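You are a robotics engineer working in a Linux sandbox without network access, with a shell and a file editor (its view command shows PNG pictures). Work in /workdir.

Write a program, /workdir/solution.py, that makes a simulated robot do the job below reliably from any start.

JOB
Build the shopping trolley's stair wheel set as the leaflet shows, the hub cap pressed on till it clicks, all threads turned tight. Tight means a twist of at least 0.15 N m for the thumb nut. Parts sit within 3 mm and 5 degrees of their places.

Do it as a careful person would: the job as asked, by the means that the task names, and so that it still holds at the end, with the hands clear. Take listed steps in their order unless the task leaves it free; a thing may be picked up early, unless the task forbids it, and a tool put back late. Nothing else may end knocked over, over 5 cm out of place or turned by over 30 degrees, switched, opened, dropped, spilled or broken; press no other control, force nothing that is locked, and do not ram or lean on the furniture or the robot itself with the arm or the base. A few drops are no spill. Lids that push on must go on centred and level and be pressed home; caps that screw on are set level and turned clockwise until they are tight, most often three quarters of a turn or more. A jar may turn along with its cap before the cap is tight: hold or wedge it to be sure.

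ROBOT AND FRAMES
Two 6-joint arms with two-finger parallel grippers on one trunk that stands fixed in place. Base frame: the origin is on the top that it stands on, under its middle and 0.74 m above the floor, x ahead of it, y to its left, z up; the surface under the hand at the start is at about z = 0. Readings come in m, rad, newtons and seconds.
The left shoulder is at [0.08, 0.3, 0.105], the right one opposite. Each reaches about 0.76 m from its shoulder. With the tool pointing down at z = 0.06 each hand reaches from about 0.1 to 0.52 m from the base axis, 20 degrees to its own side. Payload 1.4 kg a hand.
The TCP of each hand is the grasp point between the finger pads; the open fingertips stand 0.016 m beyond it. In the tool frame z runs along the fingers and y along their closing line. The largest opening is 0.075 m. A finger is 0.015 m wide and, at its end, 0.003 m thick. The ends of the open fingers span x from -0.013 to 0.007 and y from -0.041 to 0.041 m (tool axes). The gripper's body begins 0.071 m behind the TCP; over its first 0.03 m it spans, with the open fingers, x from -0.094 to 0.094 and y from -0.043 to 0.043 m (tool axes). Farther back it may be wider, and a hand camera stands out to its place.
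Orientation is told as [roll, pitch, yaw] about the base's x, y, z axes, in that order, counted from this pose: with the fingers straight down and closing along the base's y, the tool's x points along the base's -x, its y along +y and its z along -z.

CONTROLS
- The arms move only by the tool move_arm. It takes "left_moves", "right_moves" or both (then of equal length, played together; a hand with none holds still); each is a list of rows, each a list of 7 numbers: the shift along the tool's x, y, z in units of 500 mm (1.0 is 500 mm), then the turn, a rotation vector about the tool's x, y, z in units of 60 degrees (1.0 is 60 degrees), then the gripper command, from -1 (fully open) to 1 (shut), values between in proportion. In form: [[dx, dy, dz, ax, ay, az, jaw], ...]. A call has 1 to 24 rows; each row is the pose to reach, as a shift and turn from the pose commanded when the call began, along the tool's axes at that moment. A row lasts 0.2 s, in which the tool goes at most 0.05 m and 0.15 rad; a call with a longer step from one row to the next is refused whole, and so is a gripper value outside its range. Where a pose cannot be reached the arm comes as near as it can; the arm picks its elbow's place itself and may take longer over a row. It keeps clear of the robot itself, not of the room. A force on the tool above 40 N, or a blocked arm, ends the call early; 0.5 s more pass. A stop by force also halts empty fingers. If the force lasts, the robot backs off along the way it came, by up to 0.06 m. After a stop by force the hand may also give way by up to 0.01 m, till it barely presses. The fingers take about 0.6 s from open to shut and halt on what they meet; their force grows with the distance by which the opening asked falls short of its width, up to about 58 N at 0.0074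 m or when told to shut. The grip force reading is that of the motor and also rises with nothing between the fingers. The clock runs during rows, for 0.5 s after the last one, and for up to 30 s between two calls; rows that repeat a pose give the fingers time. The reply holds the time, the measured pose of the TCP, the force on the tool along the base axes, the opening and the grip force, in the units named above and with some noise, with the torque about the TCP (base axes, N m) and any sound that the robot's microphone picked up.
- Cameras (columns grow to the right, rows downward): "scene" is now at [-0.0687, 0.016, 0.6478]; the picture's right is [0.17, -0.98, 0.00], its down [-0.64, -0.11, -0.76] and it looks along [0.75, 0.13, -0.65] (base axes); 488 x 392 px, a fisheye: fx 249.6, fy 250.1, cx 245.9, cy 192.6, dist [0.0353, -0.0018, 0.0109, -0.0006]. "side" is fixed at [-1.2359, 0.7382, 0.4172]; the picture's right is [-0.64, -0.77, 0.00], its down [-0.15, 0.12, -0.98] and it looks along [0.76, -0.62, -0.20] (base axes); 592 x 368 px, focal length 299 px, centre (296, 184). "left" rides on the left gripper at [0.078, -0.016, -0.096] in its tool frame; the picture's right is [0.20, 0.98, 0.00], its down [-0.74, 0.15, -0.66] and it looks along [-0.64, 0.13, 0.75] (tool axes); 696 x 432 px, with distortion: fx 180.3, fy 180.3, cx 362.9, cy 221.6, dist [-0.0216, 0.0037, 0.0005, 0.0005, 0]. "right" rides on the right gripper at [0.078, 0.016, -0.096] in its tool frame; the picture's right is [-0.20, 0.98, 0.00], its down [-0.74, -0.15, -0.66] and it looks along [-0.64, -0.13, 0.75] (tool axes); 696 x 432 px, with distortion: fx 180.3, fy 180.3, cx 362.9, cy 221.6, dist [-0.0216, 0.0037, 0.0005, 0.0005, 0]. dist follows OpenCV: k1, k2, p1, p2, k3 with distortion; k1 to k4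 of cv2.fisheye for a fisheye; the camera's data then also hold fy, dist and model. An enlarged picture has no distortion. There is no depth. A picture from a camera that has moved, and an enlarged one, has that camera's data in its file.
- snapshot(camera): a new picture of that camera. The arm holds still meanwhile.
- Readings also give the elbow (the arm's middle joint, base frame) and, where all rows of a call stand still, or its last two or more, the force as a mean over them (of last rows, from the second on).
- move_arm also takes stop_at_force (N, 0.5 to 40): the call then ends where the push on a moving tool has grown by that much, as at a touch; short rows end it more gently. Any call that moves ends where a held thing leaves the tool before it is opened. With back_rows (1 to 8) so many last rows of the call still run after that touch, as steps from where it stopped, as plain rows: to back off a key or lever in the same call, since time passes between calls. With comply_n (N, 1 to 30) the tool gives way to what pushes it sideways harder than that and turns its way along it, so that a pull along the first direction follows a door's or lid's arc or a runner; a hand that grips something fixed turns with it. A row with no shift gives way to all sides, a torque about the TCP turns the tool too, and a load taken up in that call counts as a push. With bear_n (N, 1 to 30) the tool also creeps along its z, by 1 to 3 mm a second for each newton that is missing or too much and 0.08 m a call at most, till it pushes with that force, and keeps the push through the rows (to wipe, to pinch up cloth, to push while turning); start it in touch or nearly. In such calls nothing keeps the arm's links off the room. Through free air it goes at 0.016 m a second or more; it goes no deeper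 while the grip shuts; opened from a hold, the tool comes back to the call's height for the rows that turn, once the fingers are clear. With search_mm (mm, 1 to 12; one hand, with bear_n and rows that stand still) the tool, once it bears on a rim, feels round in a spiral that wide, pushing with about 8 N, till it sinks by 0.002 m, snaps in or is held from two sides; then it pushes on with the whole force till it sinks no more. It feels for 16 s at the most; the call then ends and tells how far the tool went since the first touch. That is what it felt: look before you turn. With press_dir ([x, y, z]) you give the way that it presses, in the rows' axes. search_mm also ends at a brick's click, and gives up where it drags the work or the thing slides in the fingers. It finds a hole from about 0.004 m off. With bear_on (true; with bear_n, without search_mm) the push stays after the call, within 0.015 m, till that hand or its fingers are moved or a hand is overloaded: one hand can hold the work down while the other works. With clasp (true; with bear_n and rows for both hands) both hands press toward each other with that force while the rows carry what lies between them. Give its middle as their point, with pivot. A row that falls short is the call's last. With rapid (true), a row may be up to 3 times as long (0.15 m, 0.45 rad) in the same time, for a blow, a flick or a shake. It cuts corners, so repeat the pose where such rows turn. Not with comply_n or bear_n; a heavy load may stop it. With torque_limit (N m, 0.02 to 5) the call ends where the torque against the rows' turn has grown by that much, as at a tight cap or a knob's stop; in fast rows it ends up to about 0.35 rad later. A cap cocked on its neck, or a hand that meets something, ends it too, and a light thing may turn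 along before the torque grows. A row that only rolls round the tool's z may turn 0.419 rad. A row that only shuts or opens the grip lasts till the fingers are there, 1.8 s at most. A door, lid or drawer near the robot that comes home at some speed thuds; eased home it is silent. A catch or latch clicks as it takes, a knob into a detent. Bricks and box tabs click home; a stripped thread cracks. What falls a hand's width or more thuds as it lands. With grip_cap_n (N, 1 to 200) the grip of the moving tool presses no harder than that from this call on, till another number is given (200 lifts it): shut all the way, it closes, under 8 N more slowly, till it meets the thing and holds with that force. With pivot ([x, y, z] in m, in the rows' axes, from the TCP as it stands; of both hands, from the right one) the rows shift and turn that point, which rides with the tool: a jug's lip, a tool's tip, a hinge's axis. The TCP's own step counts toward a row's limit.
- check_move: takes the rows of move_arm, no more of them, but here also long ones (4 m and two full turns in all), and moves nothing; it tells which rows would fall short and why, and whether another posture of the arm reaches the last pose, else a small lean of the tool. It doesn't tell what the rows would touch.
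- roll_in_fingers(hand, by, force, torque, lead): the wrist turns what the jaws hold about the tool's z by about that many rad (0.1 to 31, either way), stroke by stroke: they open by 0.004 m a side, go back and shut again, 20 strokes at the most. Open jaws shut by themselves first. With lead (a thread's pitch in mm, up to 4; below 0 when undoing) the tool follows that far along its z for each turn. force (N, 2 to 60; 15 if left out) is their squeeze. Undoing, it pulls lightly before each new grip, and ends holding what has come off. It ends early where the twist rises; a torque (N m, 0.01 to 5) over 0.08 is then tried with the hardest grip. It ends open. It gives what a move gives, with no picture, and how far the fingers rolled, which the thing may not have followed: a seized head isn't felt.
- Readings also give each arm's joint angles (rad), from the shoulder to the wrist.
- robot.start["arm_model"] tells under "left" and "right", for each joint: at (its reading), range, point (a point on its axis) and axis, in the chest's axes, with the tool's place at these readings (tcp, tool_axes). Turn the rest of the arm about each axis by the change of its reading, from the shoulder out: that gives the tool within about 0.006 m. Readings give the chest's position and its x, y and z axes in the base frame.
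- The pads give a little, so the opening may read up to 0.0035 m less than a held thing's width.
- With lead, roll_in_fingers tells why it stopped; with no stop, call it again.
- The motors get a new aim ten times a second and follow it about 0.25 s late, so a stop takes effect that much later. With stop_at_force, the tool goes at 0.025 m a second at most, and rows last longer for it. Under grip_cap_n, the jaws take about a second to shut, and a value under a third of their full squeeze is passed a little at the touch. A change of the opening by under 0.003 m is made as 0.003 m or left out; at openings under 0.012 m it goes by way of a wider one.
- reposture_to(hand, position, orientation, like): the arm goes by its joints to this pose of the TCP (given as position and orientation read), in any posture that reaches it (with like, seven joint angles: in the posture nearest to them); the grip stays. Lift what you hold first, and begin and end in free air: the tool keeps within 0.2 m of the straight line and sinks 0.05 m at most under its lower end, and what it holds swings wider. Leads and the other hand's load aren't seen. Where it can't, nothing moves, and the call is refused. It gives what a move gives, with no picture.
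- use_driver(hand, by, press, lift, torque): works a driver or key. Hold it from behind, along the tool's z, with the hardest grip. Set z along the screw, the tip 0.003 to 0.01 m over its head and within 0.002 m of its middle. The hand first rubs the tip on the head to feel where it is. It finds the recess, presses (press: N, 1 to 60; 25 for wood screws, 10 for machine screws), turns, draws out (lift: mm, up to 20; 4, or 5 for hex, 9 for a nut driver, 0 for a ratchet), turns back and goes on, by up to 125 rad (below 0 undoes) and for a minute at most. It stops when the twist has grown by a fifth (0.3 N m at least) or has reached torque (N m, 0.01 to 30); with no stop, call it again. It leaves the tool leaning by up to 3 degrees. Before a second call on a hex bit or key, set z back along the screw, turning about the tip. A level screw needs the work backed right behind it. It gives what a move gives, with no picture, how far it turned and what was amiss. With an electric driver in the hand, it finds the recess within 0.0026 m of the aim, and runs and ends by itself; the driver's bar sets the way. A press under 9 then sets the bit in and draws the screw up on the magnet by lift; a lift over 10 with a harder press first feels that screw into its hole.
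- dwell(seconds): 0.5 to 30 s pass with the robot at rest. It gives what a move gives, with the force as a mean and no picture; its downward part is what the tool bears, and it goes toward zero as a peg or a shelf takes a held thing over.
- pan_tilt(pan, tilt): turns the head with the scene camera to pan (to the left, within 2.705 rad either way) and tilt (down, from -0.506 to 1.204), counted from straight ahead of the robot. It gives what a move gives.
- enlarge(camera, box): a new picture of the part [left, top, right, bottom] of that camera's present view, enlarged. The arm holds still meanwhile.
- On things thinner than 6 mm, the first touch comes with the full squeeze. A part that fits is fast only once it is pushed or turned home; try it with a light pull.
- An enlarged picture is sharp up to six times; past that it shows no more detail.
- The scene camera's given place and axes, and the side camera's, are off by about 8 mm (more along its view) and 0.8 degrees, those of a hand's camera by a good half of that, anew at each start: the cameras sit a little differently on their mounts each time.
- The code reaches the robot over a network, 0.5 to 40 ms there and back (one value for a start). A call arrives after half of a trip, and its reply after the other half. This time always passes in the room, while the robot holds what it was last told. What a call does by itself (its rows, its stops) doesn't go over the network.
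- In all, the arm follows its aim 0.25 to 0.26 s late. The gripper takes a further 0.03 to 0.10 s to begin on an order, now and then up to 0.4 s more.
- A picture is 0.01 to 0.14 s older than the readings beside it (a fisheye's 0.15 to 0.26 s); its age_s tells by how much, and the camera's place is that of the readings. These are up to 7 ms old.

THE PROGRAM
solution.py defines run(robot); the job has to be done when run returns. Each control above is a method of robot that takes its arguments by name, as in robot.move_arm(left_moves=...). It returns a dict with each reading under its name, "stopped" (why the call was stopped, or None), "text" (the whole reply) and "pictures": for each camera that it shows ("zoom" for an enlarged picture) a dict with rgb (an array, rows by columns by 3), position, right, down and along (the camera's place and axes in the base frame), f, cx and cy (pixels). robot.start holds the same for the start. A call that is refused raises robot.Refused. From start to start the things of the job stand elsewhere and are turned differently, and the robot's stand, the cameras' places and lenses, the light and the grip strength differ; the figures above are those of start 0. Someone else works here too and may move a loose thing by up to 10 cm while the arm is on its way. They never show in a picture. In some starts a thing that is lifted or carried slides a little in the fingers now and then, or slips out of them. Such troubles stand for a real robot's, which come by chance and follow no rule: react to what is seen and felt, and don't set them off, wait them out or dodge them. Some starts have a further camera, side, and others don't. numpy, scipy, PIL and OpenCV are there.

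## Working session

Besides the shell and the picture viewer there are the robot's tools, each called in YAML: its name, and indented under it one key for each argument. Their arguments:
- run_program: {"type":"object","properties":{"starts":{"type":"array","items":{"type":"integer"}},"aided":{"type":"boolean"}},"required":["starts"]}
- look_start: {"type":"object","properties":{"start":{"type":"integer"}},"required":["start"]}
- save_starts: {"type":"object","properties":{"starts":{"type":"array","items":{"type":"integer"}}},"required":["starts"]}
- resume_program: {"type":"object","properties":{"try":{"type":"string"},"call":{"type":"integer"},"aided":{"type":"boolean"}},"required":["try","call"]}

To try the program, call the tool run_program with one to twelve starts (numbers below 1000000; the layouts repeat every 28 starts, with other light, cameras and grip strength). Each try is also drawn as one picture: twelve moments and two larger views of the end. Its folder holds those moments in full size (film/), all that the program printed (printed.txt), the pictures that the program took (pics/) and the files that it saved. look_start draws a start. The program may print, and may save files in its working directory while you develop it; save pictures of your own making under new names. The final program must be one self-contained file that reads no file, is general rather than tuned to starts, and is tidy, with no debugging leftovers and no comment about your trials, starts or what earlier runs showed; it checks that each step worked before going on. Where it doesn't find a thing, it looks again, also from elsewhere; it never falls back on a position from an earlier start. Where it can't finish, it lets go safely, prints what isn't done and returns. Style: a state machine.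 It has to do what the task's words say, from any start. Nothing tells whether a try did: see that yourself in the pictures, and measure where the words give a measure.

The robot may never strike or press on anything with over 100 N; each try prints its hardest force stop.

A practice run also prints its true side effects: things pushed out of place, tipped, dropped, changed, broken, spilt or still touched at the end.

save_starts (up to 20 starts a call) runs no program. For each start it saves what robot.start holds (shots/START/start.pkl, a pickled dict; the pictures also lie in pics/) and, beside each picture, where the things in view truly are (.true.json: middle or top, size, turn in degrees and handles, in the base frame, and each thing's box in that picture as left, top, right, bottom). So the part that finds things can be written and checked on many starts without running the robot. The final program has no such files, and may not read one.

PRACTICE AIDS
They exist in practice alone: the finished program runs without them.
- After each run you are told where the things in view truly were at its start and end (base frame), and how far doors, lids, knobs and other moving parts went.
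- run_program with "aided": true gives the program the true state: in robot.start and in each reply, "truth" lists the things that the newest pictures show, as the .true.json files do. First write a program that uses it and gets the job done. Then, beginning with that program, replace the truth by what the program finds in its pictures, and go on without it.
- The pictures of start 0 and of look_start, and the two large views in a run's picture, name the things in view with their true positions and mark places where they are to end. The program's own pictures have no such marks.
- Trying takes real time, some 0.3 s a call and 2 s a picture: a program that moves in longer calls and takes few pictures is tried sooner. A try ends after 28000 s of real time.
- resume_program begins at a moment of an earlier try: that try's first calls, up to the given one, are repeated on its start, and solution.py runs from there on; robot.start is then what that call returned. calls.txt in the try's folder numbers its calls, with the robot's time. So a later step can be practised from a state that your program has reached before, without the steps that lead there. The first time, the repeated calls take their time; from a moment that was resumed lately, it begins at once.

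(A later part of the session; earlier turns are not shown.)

```bash
cd /workdir && ls -la . src tools runs && wc -l src/*.py
```

```text
.:
total 76
drwxr-xr-x  9 agent agent  4096 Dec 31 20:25 .
drwxr-xr-x 22 root  root   4096 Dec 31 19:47 ..
-rw-r--r--  1 agent agent 31278 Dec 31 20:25 core.py
drwxr-xr-x  2 agent agent  4096 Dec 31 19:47 pics
drwxr-xr-x 11 agent agent  4096 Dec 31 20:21 runs
drwxr-xr-x 30 agent agent  4096 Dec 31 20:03 shots
-rw-r--r--  1 agent agent  4008 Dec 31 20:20 solution.py
drwxr-xr-x  2 agent agent  4096 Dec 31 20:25 src
drwxr-xr-x  3 agent agent  4096 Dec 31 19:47 start0
drwxr-xr-x  2 agent agent  4096 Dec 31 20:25 tools
drwxr-xr-x  2 agent agent  4096 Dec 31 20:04 view

runs:
total 44
drwxr-xr-x 11 agent agent 4096 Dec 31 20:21 .
drwxr-xr-x  9 agent agent 4096 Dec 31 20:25 ..
drwxr-xr-x  4 agent agent 4096 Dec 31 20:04 003_start0
drwxr-xr-x  4 agent agent 4096 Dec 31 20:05 004_start0
drwxr-xr-x  4 agent agent 4096 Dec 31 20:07 005_start0
drwxr-xr-x  4 agent agent 4096 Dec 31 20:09 006_start0
drwxr-xr-x  4 agent agent 4096 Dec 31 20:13 007_start0
drwxr-xr-x  4 agent agent 4096 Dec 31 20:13 007_start17
drwxr-xr-x  4 agent agent 4096 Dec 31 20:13 007_start3
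drwxr-xr-x  4 agent agent 4096 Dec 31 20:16 008_start0
drwxr-xr-x  4 agent agent 4096 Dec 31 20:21 009_start0

src:
total 44
drwxr-xr-x 2 agent agent  4096 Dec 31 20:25 .
drwxr-xr-x 9 agent agent  4096 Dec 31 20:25 ..
-rw-r--r-- 1 agent agent  2910 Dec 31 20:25 10_head.py
-rw-r--r-- 1 agent agent  7987 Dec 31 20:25 20_shapes.py
-rw-r--r-- 1 agent agent  8291 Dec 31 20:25 30_vision.py
-rw-r--r-- 1 agent agent 12090 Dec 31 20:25 40_arm.py

tools:
total 44
drwxr-xr-x 2 agent agent 4096 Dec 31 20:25 .
drwxr-xr-x 9 agent agent 4096 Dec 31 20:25 ..
-rw-r--r-- 1 agent agent  692 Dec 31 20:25 build.py
-rw-r--r-- 1 agent agent  920 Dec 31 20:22 cal0.py
-rw-r--r-- 1 agent agent 2952 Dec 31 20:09 devbase.py
-rw-r--r-- 1 agent agent  964 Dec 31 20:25 dv.py
-rw-r--r-- 1 agent agent 1076 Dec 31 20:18 fing.py
-rw-r--r-- 1 agent agent 8006 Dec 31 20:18 geo.py
-rw-r--r-- 1 agent agent 1883 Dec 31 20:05 kin.py
-rw-r--r-- 1 agent agent  905 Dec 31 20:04 mont.py
   96 src/10_head.py
  171 src/20_shapes.py
  158 src/30_vision.py
  252 src/40_arm.py
  677 total
```

```bash
cd /workdir && cat src/10_head.py src/20_shapes.py
```

```text
"""Builds the shopping trolley's stair wheel set.

Order of the leaflet: spacer tube, three bushes, three wheels, outer plate, three thumb nuts and
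the hub cap, all onto the axle plate, which stays where it lies.

The head camera finds the parts. A hand's camera then calibrates its arm on them and measures, by
fitting edge models, both the part in the fingers and the place that it goes to.

Lengths are in mm and angles in rad. A frame is a 4 x 4 matrix.
"""
from collections import namedtuple
from dataclasses import dataclass
from itertools import product

import cv2
import numpy as np
from numpy.linalg import inv, norm
from scipy.ndimage import gaussian_filter1d, maximum_filter
from scipy.optimize import least_squares
from scipy.spatial.transform import Rotation

DEG = np.pi / 180
THIRD = 2 * np.pi / 3


class Trouble(Exception):
    """A step did not work out."""


# ---------------------------------------------------------------------------------------------
# Frames
# ---------------------------------------------------------------------------------------------

def frame(shift=(0, 0, 0), spin=(0, 0, 0)):
    """The frame, or stack of frames, with this shift and this rotation vector."""
    shift, spin = np.broadcast_arrays(np.array(shift, float), np.array(spin, float))
    result = np.tile(np.eye(4), shift.shape[:-1] + (1, 1))
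    result[..., :3, :3] = Rotation.from_rotvec(spin.copy()).as_matrix()
    result[..., :3, 3] = shift
    return result


def offset(step):
    """The frame of six numbers: shift and rotation vector."""
    step = np.asarray(step, float)
    return frame(step[..., :3], step[..., 3:])


def offset_of(pose):
    return np.r_[pose[:3, 3], Rotation.from_matrix(pose[:3, :3]).as_rotvec()]


def carry(pose, points):
    """Points, given in a frame, in that frame's parent."""
    return np.asarray(points, float) @ pose[:3, :3].T + pose[:3, 3]


def raised(pose, height):
    return frame((0, 0, height)) @ pose


def between(start, end, share):
    """The frame that lies this share of the straight way from start to end."""
    return start @ offset(share * offset_of(inv(start) @ end))


def heading(vector):
    return np.arctan2(vector[1], vector[0])


def wrapped(angle, period=2 * np.pi):
    return (angle + period / 2) % period - period / 2


def tilt_of(pose):
    return np.arccos(np.clip(pose[2, 2], -1, 1))


def level(pose, height=0.0):
    """The pose set upright at this height."""
    return frame((pose[0, 3], pose[1, 3], height), (0, 0, heading(pose[:, 0])))


def apart(one, other):
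    """The distance of two frames, seen from above."""
    return norm(one[:2, 3] - other[:2, 3])


FINGERS_DOWN = frame(spin=(0, np.pi, 0))


def tool_pose(place, yaw, lean=0.0):
    """The tool pointing down, its camera looking toward yaw, its fingers leaning that way."""
    return frame(place, (0, 0, yaw)) @ frame(spin=(0, -lean, 0)) @ FINGERS_DOWN


# ---------------------------------------------------------------------------------------------
# Shapes. Each tells its edges as seen from an eye, and which points lie inside it.
# A body is a list of (shape, frame).
# ---------------------------------------------------------------------------------------------

def ring(radius, height, count=None):
    """Points and tangents of a level circle."""
    count = count or int(np.clip(4 * radius, 20, 72))
    angle = (np.arange(count) + 0.3) * 2 * np.pi / count
    cos, sin, zero = np.cos(angle), np.sin(angle), 0 * angle
    return np.c_[radius * cos, radius * sin, zero + height], np.c_[-sin, cos, zero]


def line(start, end, count, margin=0.08):
    """Points and tangents of a straight edge."""
    start, way = np.array(start, float), np.subtract(end, start)
    share = np.linspace(margin, 1 - margin, count)[:, None]
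    return start + share * way, np.tile(way / norm(way), (count, 1))


def joined(pieces):
    return tuple(np.concatenate(column) for column in zip(*pieces))


class Lathe:
    """A round shape: its profile and its sharp rings as (radius, height), its wall as
    (radius, from, to)."""

    def __init__(self, profile, bore=0.0, rings=(), wall=None):
        self.radii, self.heights = np.array(profile, float).T
        self.bore, self.rings, self.wall = bore, rings, wall
        self.radius, self.height = self.radii.max(), self.heights[-1]

    def edges(self, eye):
        pieces = [ring(*one) for one in self.rings]
        if self.wall and norm(eye[:2]) > 3 * self.wall[0]:
            radius, low, high = self.wall
            for side in (-1, 1):
                angle = heading(eye) + side * np.arccos(radius / norm(eye[:2]))
                x, y = radius * np.cos(angle), radius * np.sin(angle)
                pieces.append(line((x, y, low), (x, y, high), int(4 + (high - low) / 3)))
        return joined(pieces)

    def holds(self, points, margin):
        radius, height = np.hypot(points[..., 0], points[..., 1]), points[..., 2]
        return ((height > self.heights[0] - margin) & (height < self.height + margin)
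                & (radius < np.interp(height, self.heights, self.radii) + margin)
                & (radius > (self.bore - margin if self.bore else -1)))


class Star:
    """The three-armed plate."""
    arm, tip, waist, height = 60.0, 13.9, 26.1, 6.5
    radius = arm + tip

    def __init__(self, hole=None):
        self.hole = hole
        corner = self.waist * np.array([np.cos(THIRD / 2), np.sin(THIRD / 2), 0])
        to_corner = corner - (self.arm, 0, 0)
        self.slant = heading(to_corner) - np.arccos(self.tip / norm(to_corner))
        angle = np.linspace(0.08, 1, 7) * self.slant
        outward = np.c_[np.cos(angle), np.sin(angle), 0 * angle]
        arc = (self.arm, 0, 0) + self.tip * outward
        half = joined([(arc, np.cross((0, 0, 1), outward)), line(arc[-1], corner, 14)])
        whole = joined([half, (half[0] * (1, -1, 1), half[1] * (-1, 1, 1))])
        self.outline = joined([[carry(frame(spin=(0, 0, k * THIRD)), column) for column in whole]
                               for k in range(3)])

    def edges(self, eye):
        points, tangents = self.outline
        faces_eye = (np.cross(tangents, (0, 0, 1)) * (eye - points)).sum(1) > 0
        pieces = [(points + np.outer(np.where(faces_eye, 0.9, 5.4), (0, 0, 1)), tangents)]
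        if self.hole:
            points, tangents = ring(self.hole, self.height)
            pieces += [(carry(axle, points), tangents) for axle in AXLES]
        return joined(pieces)

    def holds(self, points, margin):
        radius = np.hypot(points[..., 0], points[..., 1])
        angle = np.abs(wrapped(np.arctan2(points[..., 1], points[..., 0]), THIRD))
        x, y = radius * np.cos(angle) - self.arm, radius * np.sin(angle)
        from_axle = np.hypot(x, y)
        out = np.where(np.arctan2(y, x) < self.slant, from_axle,
                       x * np.cos(self.slant) + y * np.sin(self.slant))
        inside = (out < self.tip + margin) & (np.abs(points[..., 2] - 3.2) < 2.8 + margin)
        return inside & (from_axle > self.hole - margin) if self.hole else inside


class Fingers:
    """The two fingers at one opening, in the tool's frame."""
    tip = 15.0
    front = 7.0
    back_z, back_x = (-60, -26.6, -12.6, 3.4, 14.3), (-62, -41.2, -29.6, -16.0, -3.6)
    outer_z, outer_y = (-60, -39.6, -12.2, 15.0), (27.5, 19.0, 7.66, 2.83)
    radius, height = 100.0, 0.0

    def __init__(self, opening):
        self.half = opening / 2

    def pad(self, z):
        return self.half - 0.19 + 0.042 * (self.tip - z)

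    def edges(self, eye):
        pieces = []
        for side in (-1, 1):
            outer = [(self.front, side * (self.half + y), z)
                     for y, z in zip(self.outer_y[1:], self.outer_z[1:])]
            back = [(x, side * self.pad(z), z) for x, z in zip(self.back_x[1:], self.back_z[1:])]
            pieces += [line(a, b, 14) for a, b in zip(outer, outer[1:])]
            pieces += [line(a, b, 8, 0.12) for a, b in zip(back, back[1:])]
            pieces.append(line((self.front, side * (self.half + 0.8), self.tip),
                               (self.front, side * (self.half + 2.1), self.tip), 4))
        return joined(pieces)

    def holds(self, points, margin):
        x, y, z = points[..., 0], np.abs(points[..., 1]), points[..., 2]
        fingers = ((z < self.tip + margin) & (x < self.front + margin)
                   & (x > np.interp(z, self.back_z, self.back_x) - margin)
                   & (y > self.pad(z) - margin)
                   & (y < self.half + np.interp(z, self.outer_z, self.outer_y) + margin))
        return fingers | ((z < -52) & (x < 12) & (x > -75) & (y < 65))


HOME = np.eye(4)
AXLES = [frame((Star.arm * np.cos(k * THIRD), Star.arm * np.sin(k * THIRD), 0)) for k in range(3)]

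PIN = Lathe([(4, 6.5), (4, 62), (3, 64)], rings=[(3, 64), (4, 62)], wall=(4, 8, 61))
SPIGOT = Lathe([(7.9, 6.5), (7.9, 18.5)], 4.45, [(7.9, 17.9), (4.45, 18.1)])
BOSS = Lathe([(13, 6.5), (13, 18.5)], 4.4, [(13, 17.7), (4.4, 17.7)])
SPACER = Lathe([(12, 0), (12, 42)], 8.5, [(12, 0.3), (12, 41.4), (8.5, 41)], (12, 1, 41))
BUSH = Lathe([(6.75, 0), (6.75, 42)], 4.4, [(6.75, 0.3), (6.55, 41.7), (4.4, 40.9)], (6.75, 1, 41))
WHEEL = Lathe([(13, 0), (13, 10.6), (34, 10.7), (38, 17), (38, 23), (34, 28.9), (13, 29), (13, 40)],
              7.5, [(30.7, 29.3), (26.8, 29.3), (13, 39.6), (7.5, 39.2)], (13, 31, 39))
NUT = Lathe([(10.9, 0), (10.9, 3), (13, 4), (13, 14.5), (11, 17)], rings=[(10.9, 0.5), (11, 17)])
CAP = Lathe([(17, 0), (17, 13.1), (14.2, 16.5)], rings=[(17, 0.2), (17, 13.1), (14.2, 16.5)],
            wall=(17, 1, 12))


def placed(body, pose):
    return [(shape, pose @ place) for shape, place in body]


def inside(body, points, margin):
    """Which of the points lie in the body, grown by the margin."""
    result = np.zeros(points.shape[:-1], bool)
    for shape, place in body:
        local = carry(inv(place), points)
        near = (local ** 2).sum(-1) < (np.hypot(shape.radius, shape.height) + 2 * abs(margin)) ** 2
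        result[near] |= shape.holds(local[near], margin)
    return result


def in_sight(points, eye, body, hiders):
    """Which points of a body are hidden neither by itself nor by the hiders."""
    way = (eye - points) / norm(eye - points, axis=1, keepdims=True)
    steps = np.r_[np.arange(1, 12, 1.0), np.arange(12, 110, 2.2)]
    rays = points[:, None] + way[:, None] * steps[:, None]
    return ~(inside(body, rays, -0.4) | inside(hiders, rays, 0.8)).any(1)


def visible_edges(body, eye, hiders=()):
    """Points and tangents of those edges of a body that the eye sees."""
    pieces = []
    for shape, place in body:
        points, tangents = shape.edges(carry(inv(place), eye))
        pieces.append((carry(place, points), tangents @ place[:3, :3].T))
    points, tangents = joined(pieces)
    seen = in_sight(points, eye, body, hiders)
    return points[seen], tangents[seen]
```

```bash
cd /workdir && cat src/30_vision.py src/40_arm.py
```

```text
# ---------------------------------------------------------------------------------------------
# Pictures, and fitting a body's edges to them
# ---------------------------------------------------------------------------------------------

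def camera_frame(data):
    """The frame that a picture's data give for its camera."""
    axes = np.array([data["right"], data["down"], data["along"]], float).T
    return frame(1000 * np.array(data["position"]), Rotation.from_matrix(axes).as_rotvec())


class Picture:
    """An enlarged picture, with the best known frame of its camera."""

    def __init__(self, data, camera):
        self.rgb = cv2.GaussianBlur(np.asarray(data["rgb"], np.float32), (0, 0), 0.6)
        self.focal, self.centre = data["f"], np.array([data["cx"], data["cy"]]) - 0.5
        self.size = np.array(self.rgb.shape[1::-1])
        self.camera = camera

    @property
    def eye(self):
        return self.camera[:3, 3]

    def project(self, points):
        local = carry(inv(self.camera), points)
        return local[..., :2] / np.maximum(local[..., 2:], 1e-3) * self.focal + self.centre

    def shows(self, pixels, border=4):
        return ((pixels > border) & (pixels < self.size - 1 - border)).all(-1)

    def scale(self, point):
        """Pixels per mm at a point."""
        return self.focal / max(carry(inv(self.camera), point)[2], 30.0)

    def normals(self, points, tangents):
        along = self.project(points + 0.05 * tangents) - self.project(points)
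        return along[:, ::-1] * (1, -1) / (norm(along, axis=1, keepdims=True) + 1e-9)

    def edge_field(self, blur):
        """Per pixel a complex number: its size tells how clear an edge is there, its angle is
        twice that of the edge's normal."""
        shade = np.log(cv2.GaussianBlur(self.rgb, (0, 0), max(0.5, blur / 3)) + 25)
        slope = (cv2.Sobel(shade, -1, 1, 0) + 1j * cv2.Sobel(shade, -1, 0, 1)) / 8
        field = (slope ** 2).sum(2) / ((np.abs(slope) ** 2).sum(2) + (0.03 / max(1, blur / 2)) ** 2)
        return sum(unit * cv2.GaussianBlur(np.ascontiguousarray(part), (0, 0), blur / 2)
                   for unit, part in ((1, field.real), (1j, field.imag)))

    def nearest_edges(self, pixels, normals, reach):
        """How far along each normal the likeliest edge lies, and a weight for its clearness."""
        steps = np.arange(-reach - 3, reach + 3.01, 0.5)
        across = pixels[:, None] + normals[:, None] * steps[:, None]
        profile = 0
        for aside in (-2, -1, 0, 1, 2):
            spots = (across + aside * (normals[:, ::-1] * (1, -1))[:, None]).astype(np.float32)
            profile = profile + cv2.remap(self.rgb, spots[..., 0], spots[..., 1], cv2.INTER_LINEAR,
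                                          borderMode=cv2.BORDER_REPLICATE) / 5
        slope = 2 * norm(gaussian_filter1d(profile, 1.5, axis=1, order=1), axis=2)
        clear = slope / (profile.mean(2) + 25)
        peak = (slope >= maximum_filter(slope, (1, 3))) & (np.abs(steps) <= reach)
        score = peak * np.minimum(clear, 0.2) * np.exp(-0.5 * (steps / (0.6 * reach)) ** 2)
        rows, best = np.arange(len(pixels)), np.clip(score.argmax(1), 1, len(steps) - 2)
        before, at, after = (slope[rows, best + k] for k in (-1, 0, 1))
        shift = 0.25 * (before - after) / np.minimum(before - 2 * at + after, -1e-6)
        weight = np.clip((clear[rows, best] - 0.012) / 0.03, 0, 1) * (score[rows, best] > 0)
        return steps[best] + np.clip(shift, -0.5, 0.5), weight


Fit = namedtuple("Fit", "pose match count doubt")
Fit.__doc__ = """A body's pose, the share and the number of its edge points that were found in
the pictures, and the covariance of the pose about the pivot."""


def coarse_offsets(picture, edges, pivot, reach, keep):
    """The offsets about the pivot, within reach, that best lay the edges on the picture's."""
    points, tangents = edges
    thin = max(1, len(points) // 150)
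    points, tangents = points[::thin], tangents[::thin]
    local = carry(inv(pivot), points)
    scale = picture.scale(points.mean(0))
    travel = np.asarray(reach) * np.r_[1, 1, 1, [norm(local, axis=1).mean()] * 3]
    moving = travel > 0
    step = max(0.6, 1.5 / scale, (np.prod(2 * travel[moving]) / 9000) ** (1 / moving.sum()))
    counts = 2 * np.ceil(travel / step).astype(int) + 1
    grid = np.stack(np.meshgrid(*[np.linspace(-r, r, n) for r, n in zip(reach, counts)],
                                indexing="ij"), -1).reshape(-1, 6)
    moves = pivot @ offset(grid)
    pixels = picture.project(local @ moves[:, :3, :3].transpose(0, 2, 1) + moves[:, None, :3, 3])
    shown = picture.shows(pixels)
    column, row = np.rint(pixels * shown[..., None]).astype(int).transpose(2, 0, 1)
    wanted = (picture.normals(points, tangents) @ (1, -1j)) ** 2
    score = ((picture.edge_field(step * scale)[row, column] * wanted).real * shown).mean(1)
    peaks = np.flatnonzero(score >= maximum_filter(score.reshape(counts), 5).ravel())
    return grid[peaks[np.argsort(-score[peaks])[:keep]]]


def refine(pictures, edges, pivot, start, spread):
    """Gauss-Newton on the distances of model edges from picture edges. The offset about the pivot
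    is drawn toward zero with these standard deviations."""
    step, prior = np.array(start, float), np.diag(1 / np.square(spread))
    for reach_mm in (1.8, 1.2, 0.8, 0.5, 0.4):
        moved = pivot @ offset(step) @ inv(pivot)
        rows = []
        for picture, (points, tangents) in zip(pictures, edges):
            points, tangents = carry(moved, points), tangents @ moved[:3, :3].T
            shown = picture.shows(picture.project(points))
            if not shown.any():
                continue
            points, tangents = points[shown], tangents[shown]
            pixels, normals = picture.project(points), picture.normals(points, tangents)
            scale = picture.scale(points.mean(0))
            reach = max(2.0, reach_mm * scale, 2.2 * reach_mm)
            gap, weight = picture.nearest_edges(pixels, normals, reach)
            push = np.stack([((picture.project(points + 0.01 * axis) - pixels) * normals).sum(1)
                             for axis in pivot[:3, :3].T], 1) / 0.01
            lever = carry(inv(pivot), points) - step[:3]
            each = np.ones(len(gap))
            rows.append((np.c_[push, np.cross(lever, push)], gap, weight,
                         each * max(0.5, reach / 5), each * np.hypot(1, 0.25 * scale),
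                         each * max(1.0, 0.2 * scale)))
        if not rows:
            return step, 0.0, 0, inv(prior)
        slope, gap, weight, soft, noise, near = joined(rows)
        change = np.zeros(6)
        for _ in range(6):
            trust = weight / (1 + ((gap - slope @ change) / soft) ** 2) / noise ** 2
            firmness = slope.T @ (slope * trust[:, None]) + prior
            change = np.linalg.solve(firmness, slope.T @ (trust * gap) - prior @ step)
        step += change
    found = (np.abs(gap - slope @ change) < near) & (weight > 0.3)
    return step, found.mean(), found.sum(), inv(firmness)


def fit(pictures, body, guess, spread, reach=None, pivot=None, hiders=()):
    """Fits a body to pictures. Spread (how sure the guess is) and reach (how far to search) are
    six numbers each: shifts and turns about the pivot, which is the guess unless given."""
    pivot = guess if pivot is None else pivot

    def pose_at(step):
        return pivot @ offset(step) @ inv(pivot) @ guess

    def edges_at(step):
        back = guess @ inv(pose_at(step))
        points, tangents = visible_edges(placed(body, pose_at(step)), pictures[0].eye, hiders)
        return carry(back, points), tangents @ back[:3, :3].T

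    starts = [np.zeros(6)]
    edges = edges_at(starts[0])
    if len(edges[0]) < 10:
        return Fit(guess, 0.0, 0, np.diag(np.square(spread)))
    if reach is not None:
        starts += list(coarse_offsets(pictures[0], edges, pivot, reach, 3))
    trials = [refine(pictures, [edges] * len(pictures), pivot, start, spread) for start in starts]
    step = max(trials, key=lambda trial: trial[2])[0]
    step, match, count, doubt = refine(pictures, [edges_at(step)] * len(pictures), pivot, step,
                                       spread)
    return Fit(pose_at(step), match, count, doubt)


# ---------------------------------------------------------------------------------------------
# The robot
# ---------------------------------------------------------------------------------------------

class Rig:
    """The robot, with its latest readings and its cameras."""

    def __init__(self, robot):
        self.robot, self.readings = robot, robot.start
        self.lenses = {name: dict(data, size=np.array(np.shape(data["rgb"])[1::-1]), rgb=None)
                       for name, data in robot.start["pictures"].items()}

    def call(self, control, **arguments):
        try:
            reply = getattr(self.robot, control)(**arguments)
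        except self.robot.Refused as refusal:
            raise Trouble(f"{control} was refused: {refusal}") from refusal
        if "left_position" in reply:
            self.readings = reply
        return reply

    def enlarge(self, camera, directions):
        """An enlarged picture that takes in these directions (camera axes), as far as it can."""
        lens = self.lenses[camera]
        aside = norm(directions[:, :2], axis=1, keepdims=True) + 1e-9
        angle = np.minimum(np.arctan2(aside, directions[:, 2:]), 1.15)
        radius = angle if lens.get("model") == "fisheye" else np.tan(angle)
        radius = radius * (1 + lens["dist"][0] * radius ** 2 + lens["dist"][1] * radius ** 4)
        pixels = directions[:, :2] / aside * radius * lens["f"] + (lens["cx"], lens["cy"])
        low, high = np.clip([pixels.min(0), pixels.max(0)], 0, lens["size"])
        shape = lens["size"] if camera != "scene" else np.full(2, lens["size"].min())
        half = shape / 2 * np.clip(((high - low) / shape).max(), 1 / 6, 1)
        middle = np.clip((low + high) / 2, half, lens["size"] - half)
        box = [int(round(value)) for value in np.r_[middle - half, middle + half]]
        return self.call("enlarge", camera=camera, box=box)["pictures"]["zoom"]


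Sighting = namedtuple("Sighting", "joints read thing seen doubt")
Sighting.__doc__ = """A thing on the table as the hand's camera saw it, for the calibration."""


class Arm:
    """One arm. Poses are true ones, unless named 'read': as the motors tell them."""
    USED = [0, 1, 3, 4, 5, 6]
    OPEN = 75.0
    # The errors: six joint offsets, the base's tilt about x and y, the shoulder's sag with reach,
    # and an offset of the tool.
    ERROR_MEAN = np.r_[np.zeros(7), -0.9 * DEG, np.zeros(7)]
    ERROR_SPREAD = np.r_[np.array([0.7, 2, 2, 3, 3, 3, 0.4, 0.4, 0.3]) * DEG, 1, 1, 1,
                         np.full(3, 0.25 * DEG)]

    def __init__(self, rig, hand):
        self.rig, self.hand = rig, hand
        start = rig.readings
        model, chest = start["arm_model"][hand], np.eye(4)
        chest[:3, :3] = np.array(start["chest axes"]).T
        chest[:3, 3] = 1000 * np.array(start["chest position"])
        self.zero = np.array(model["at"])[self.USED]
        self.limits = np.array(model["range"])[self.USED].T
        self.points = carry(chest, 1000 * np.array(model["point"])[self.USED])
        self.axes = np.array(model["axis"])[self.USED] @ chest[:3, :3].T
        self.axes /= norm(self.axes, axis=1, keepdims=True)
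        self.tool_at_zero = chest @ frame(1000 * np.array(model["tcp"]), Rotation.from_matrix(
            np.array(model["tool_axes"]).T).as_rotvec())
        self.base = self.points[0, :2]
        self.read_mount = inv(self.read) @ camera_frame(start["pictures"][hand])
        self.mount = self.read_mount
        self.error, self.sightings, self.calibrated = self.ERROR_MEAN, [], False
        self.aim, self.asked_opening = self.read, self.OPEN

    # -- readings

    def reading(self, name):
        return np.array(self.rig.readings[f"{self.hand}_{name}"], float)

    @property
    def read(self):
        spin = Rotation.from_euler("xyz", self.reading("orientation")).as_rotvec()
        return frame(1000 * self.reading("position"), spin) @ FINGERS_DOWN

    @property
    def joints(self):
        return self.reading("joint angles")[self.USED]

    @property
    def opening(self):
        return 1000 * float(self.reading("gripper_width"))

    @property
    def tool(self):
        return self.correction(self.joints) @ self.read

    # -- kinematics

    def chain(self, joints):
        """The tool's frame, and the frames of the links."""
        turns = frame(spin=self.axes * (joints - self.zero)[:, None])
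        turns[:, :3, 3] = self.points - np.einsum("kij,kj->ki", turns[:, :3, :3], self.points)
        links = [HOME]
        for turn in turns:
            links.append(links[-1] @ turn)
        return links[-1] @ self.tool_at_zero, np.array(links[:-1])

    def correction(self, joints, error=None):
        """What turns the read pose into the true one, at these joint angles."""
        error = self.error if error is None else error
        read = self.chain(joints)[0]
        bent = joints + error[:6]
        bent[1] += error[8] * (norm(read[:2, 3] - self.base) - 280) / 100
        foot = frame(self.points[0])
        return (foot @ frame(spin=(error[6], error[7], 0)) @ inv(foot) @ self.chain(bent)[0]
                @ offset(error[9:]) @ inv(read))

    def solve(self, read, joints=None):
        """The joint angles that come nearest to a read pose, and by how many mm they miss it."""
        if joints is None:
            joints = np.array([heading(read[:2, 3] - self.base) * self.axes[0, 2],
                               0.3, 1.6, 1.2, np.pi / 2, 0])
        for _ in range(40):
            tool, links = self.chain(joints)
            miss = np.r_[read[:3, 3] - tool[:3, 3], 200 * offset_of(read @ inv(tool))[3:]]
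            if norm(miss) < 0.02:
                break
            axes = np.einsum("kij,kj->ki", links[:, :3, :3], self.axes)
            points = np.einsum("kij,kj->ki", links[:, :3, :3], self.points) + links[:, :3, 3]
            slope = np.c_[np.cross(axes, tool[:3, 3] - points), 200 * axes].T
            change = np.linalg.solve(slope.T @ slope + 20 * np.eye(6), slope.T @ miss)
            change *= min(1, 0.5 / np.abs(change).max())
            joints = np.clip(joints + change, self.limits[0] + 0.03, self.limits[1] - 0.03)
        return joints, norm(miss)

    def read_for(self, pose):
        """The read pose at which the tool truly stands at this pose, with its joint angles and
        by how much they miss."""
        read, joints = pose, None
        for _ in range(3):
            joints, miss = self.solve(read, joints)
            read = inv(self.correction(joints)) @ pose
        return read, joints, miss

    def reaches(self, pose):
        _, joints, miss = self.read_for(pose)
        return miss < 0.5 and joints[2] > 0.45

    # -- moving

    def rows_for(self, reads):
        units = np.r_[[500] * 3, [np.pi / 3] * 3]
        jaw = float(np.clip(1 - 2 * self.asked_opening / self.OPEN, -1, 1))
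        return [[*map(float, offset_of(inv(self.aim) @ read) / units), jaw] for read in reads]

    def play(self, reads, **options):
        """Runs through read poses, one a row."""
        for first in range(0, len(reads), 24):
            part = reads[first:first + 24]
            reply = self.rig.call("move_arm", **{f"{self.hand}_moves": self.rows_for(part)},
                                  **options)
            self.aim = part[-1]
            if reply["stopped"] or norm(self.aim[:3, 3] - self.read[:3, 3]) > 25:
                self.aim = self.read
                break
        return reply

    @staticmethod
    def paced(way, pace):
        """Rows along a way of poses, at most pace mm apart, starting and ending gently."""
        steps = [offset_of(inv(a) @ b) for a, b in zip(way, way[1:])]
        marks = np.cumsum([0] + [max(norm(s[:3]) / pace, norm(s[3:]) / 0.11, 1e-6) for s in steps])
        count = int(np.ceil(1.25 * marks[-1]))
        share = np.arange(1, count + 1) / count
        share -= 0.25 * np.sin(2 * np.pi * share) / (2 * np.pi)
        places = np.interp(share * marks[-1], marks, np.arange(len(way)))
        legs = np.minimum(places.astype(int), len(way) - 2)
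        return [between(way[leg], way[leg + 1], place - leg) for leg, place in zip(legs, places)]

    def move(self, pose, pace=20.0, **options):
        """Goes straight to a pose."""
        read = self.read_for(pose)[0]
        return self.play(self.paced([self.aim, read], pace) + [read], **options)

    def nudge(self, pose, gain=1.0):
        """Shifts the aim by what the tool still lacks to a pose, since soft joints trail it."""
        read, wanted = self.read, inv(self.correction(self.joints)) @ pose
        aim = self.aim @ offset(gain * offset_of(inv(read) @ wanted))
        return self.play(self.paced([self.aim, aim], 8.0) + [aim])

    def settle(self, pose, within=0.5, tries=6):
        """Nudges the tool in free air until it stands at a pose."""
        for _ in range(tries):
            lack = pose[:3, 3] - self.tool[:3, 3]
            turn = norm(offset_of(inv(self.tool) @ pose)[3:])
            if norm(lack[:2]) < within and abs(lack[2]) < 1.5 * within and turn < 0.5 * DEG:
                break
            self.nudge(pose, 0.9)

    def jaws(self, opening, **options):
        self.asked_opening = opening
        return self.play([self.aim], **options)

    # -- seeing

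    def look(self, points, border=6.0):
        """An enlarged picture of these points and of the border round them."""
        local = carry(inv(self.tool @ self.mount), points)
        corners = border * np.array([(-1, -1, 0), (-1, 1, 0), (1, -1, 0), (1, 1, 0)])
        data = self.rig.enlarge(self.hand, (local[:, None] + corners).reshape(-1, 3))
        read = camera_frame(data) @ inv(self.read_mount)
        picture = Picture(data, self.correction(self.joints) @ read @ self.mount)
        picture.read, picture.tool = read, picture.camera @ inv(self.mount)
        picture.fingers = [(Fingers(self.opening), picture.tool)]
        return picture

    def calibrate_mount(self):
        """Finds where the camera truly sits, from the open fingers."""
        picture = self.look(carry(self.tool, [(7, y, z) for y in (-55, 55) for z in (15, -30)]), 10)
        picture.camera = self.read_mount
        found = fit([picture], [(Fingers(self.opening), HOME)], HOME,
                    [8, 8, 8, 0.3 * DEG, 0.3 * DEG, 0.3 * DEG], [12, 12, 16, 0, 0, 0],
                    pivot=self.read_mount)
        if found.match < 0.6:
            return False
        self.mount = inv(found.pose) @ self.read_mount
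        return True

    def calibrate_joints(self):
        """Fits the arm's errors so that all sightings of a thing show it at one place on the
        table."""
        play = np.diag(np.square(np.r_[0.35, 0.35, 0.3, np.array([0.15, 0.15, 0.1]) * DEG]))
        weights = [inv(np.linalg.cholesky(one.doubt + play)) for one in self.sightings]
        things = list({id(one.thing): one.thing for one in self.sightings}.values())
        groups = [[id(thing) for thing in things].index(id(one.thing)) for one in self.sightings]
        count = len(self.error)

        def poses(values):
            return [thing.pose @ frame((x, y, 0), (0, 0, yaw * DEG))
                    for thing, (x, y, yaw) in zip(things, values[count:].reshape(-1, 3))]

        def misses(values):
            error, places = self.ERROR_MEAN + values[:count] * self.ERROR_SPREAD, poses(values)
            return np.concatenate([values[:count], values[count:] / 100] + [
                weight @ offset_of(inv(places[group]) @ self.correction(one.joints, error)
                                   @ one.read @ self.mount @ one.seen)
                for one, weight, group in zip(self.sightings, weights, groups)])

        start = np.r_[(self.error - self.ERROR_MEAN) / self.ERROR_SPREAD, np.zeros(3 * len(things))]
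        result = least_squares(misses, start, loss="soft_l1", f_scale=3, max_nfev=15)
        self.error = self.ERROR_MEAN + result.x[:count] * self.ERROR_SPREAD
        for thing, pose in zip(things, poses(result.x)):
            thing.pose = pose
        return np.sqrt(np.mean(result.fun[len(start):] ** 2))
```

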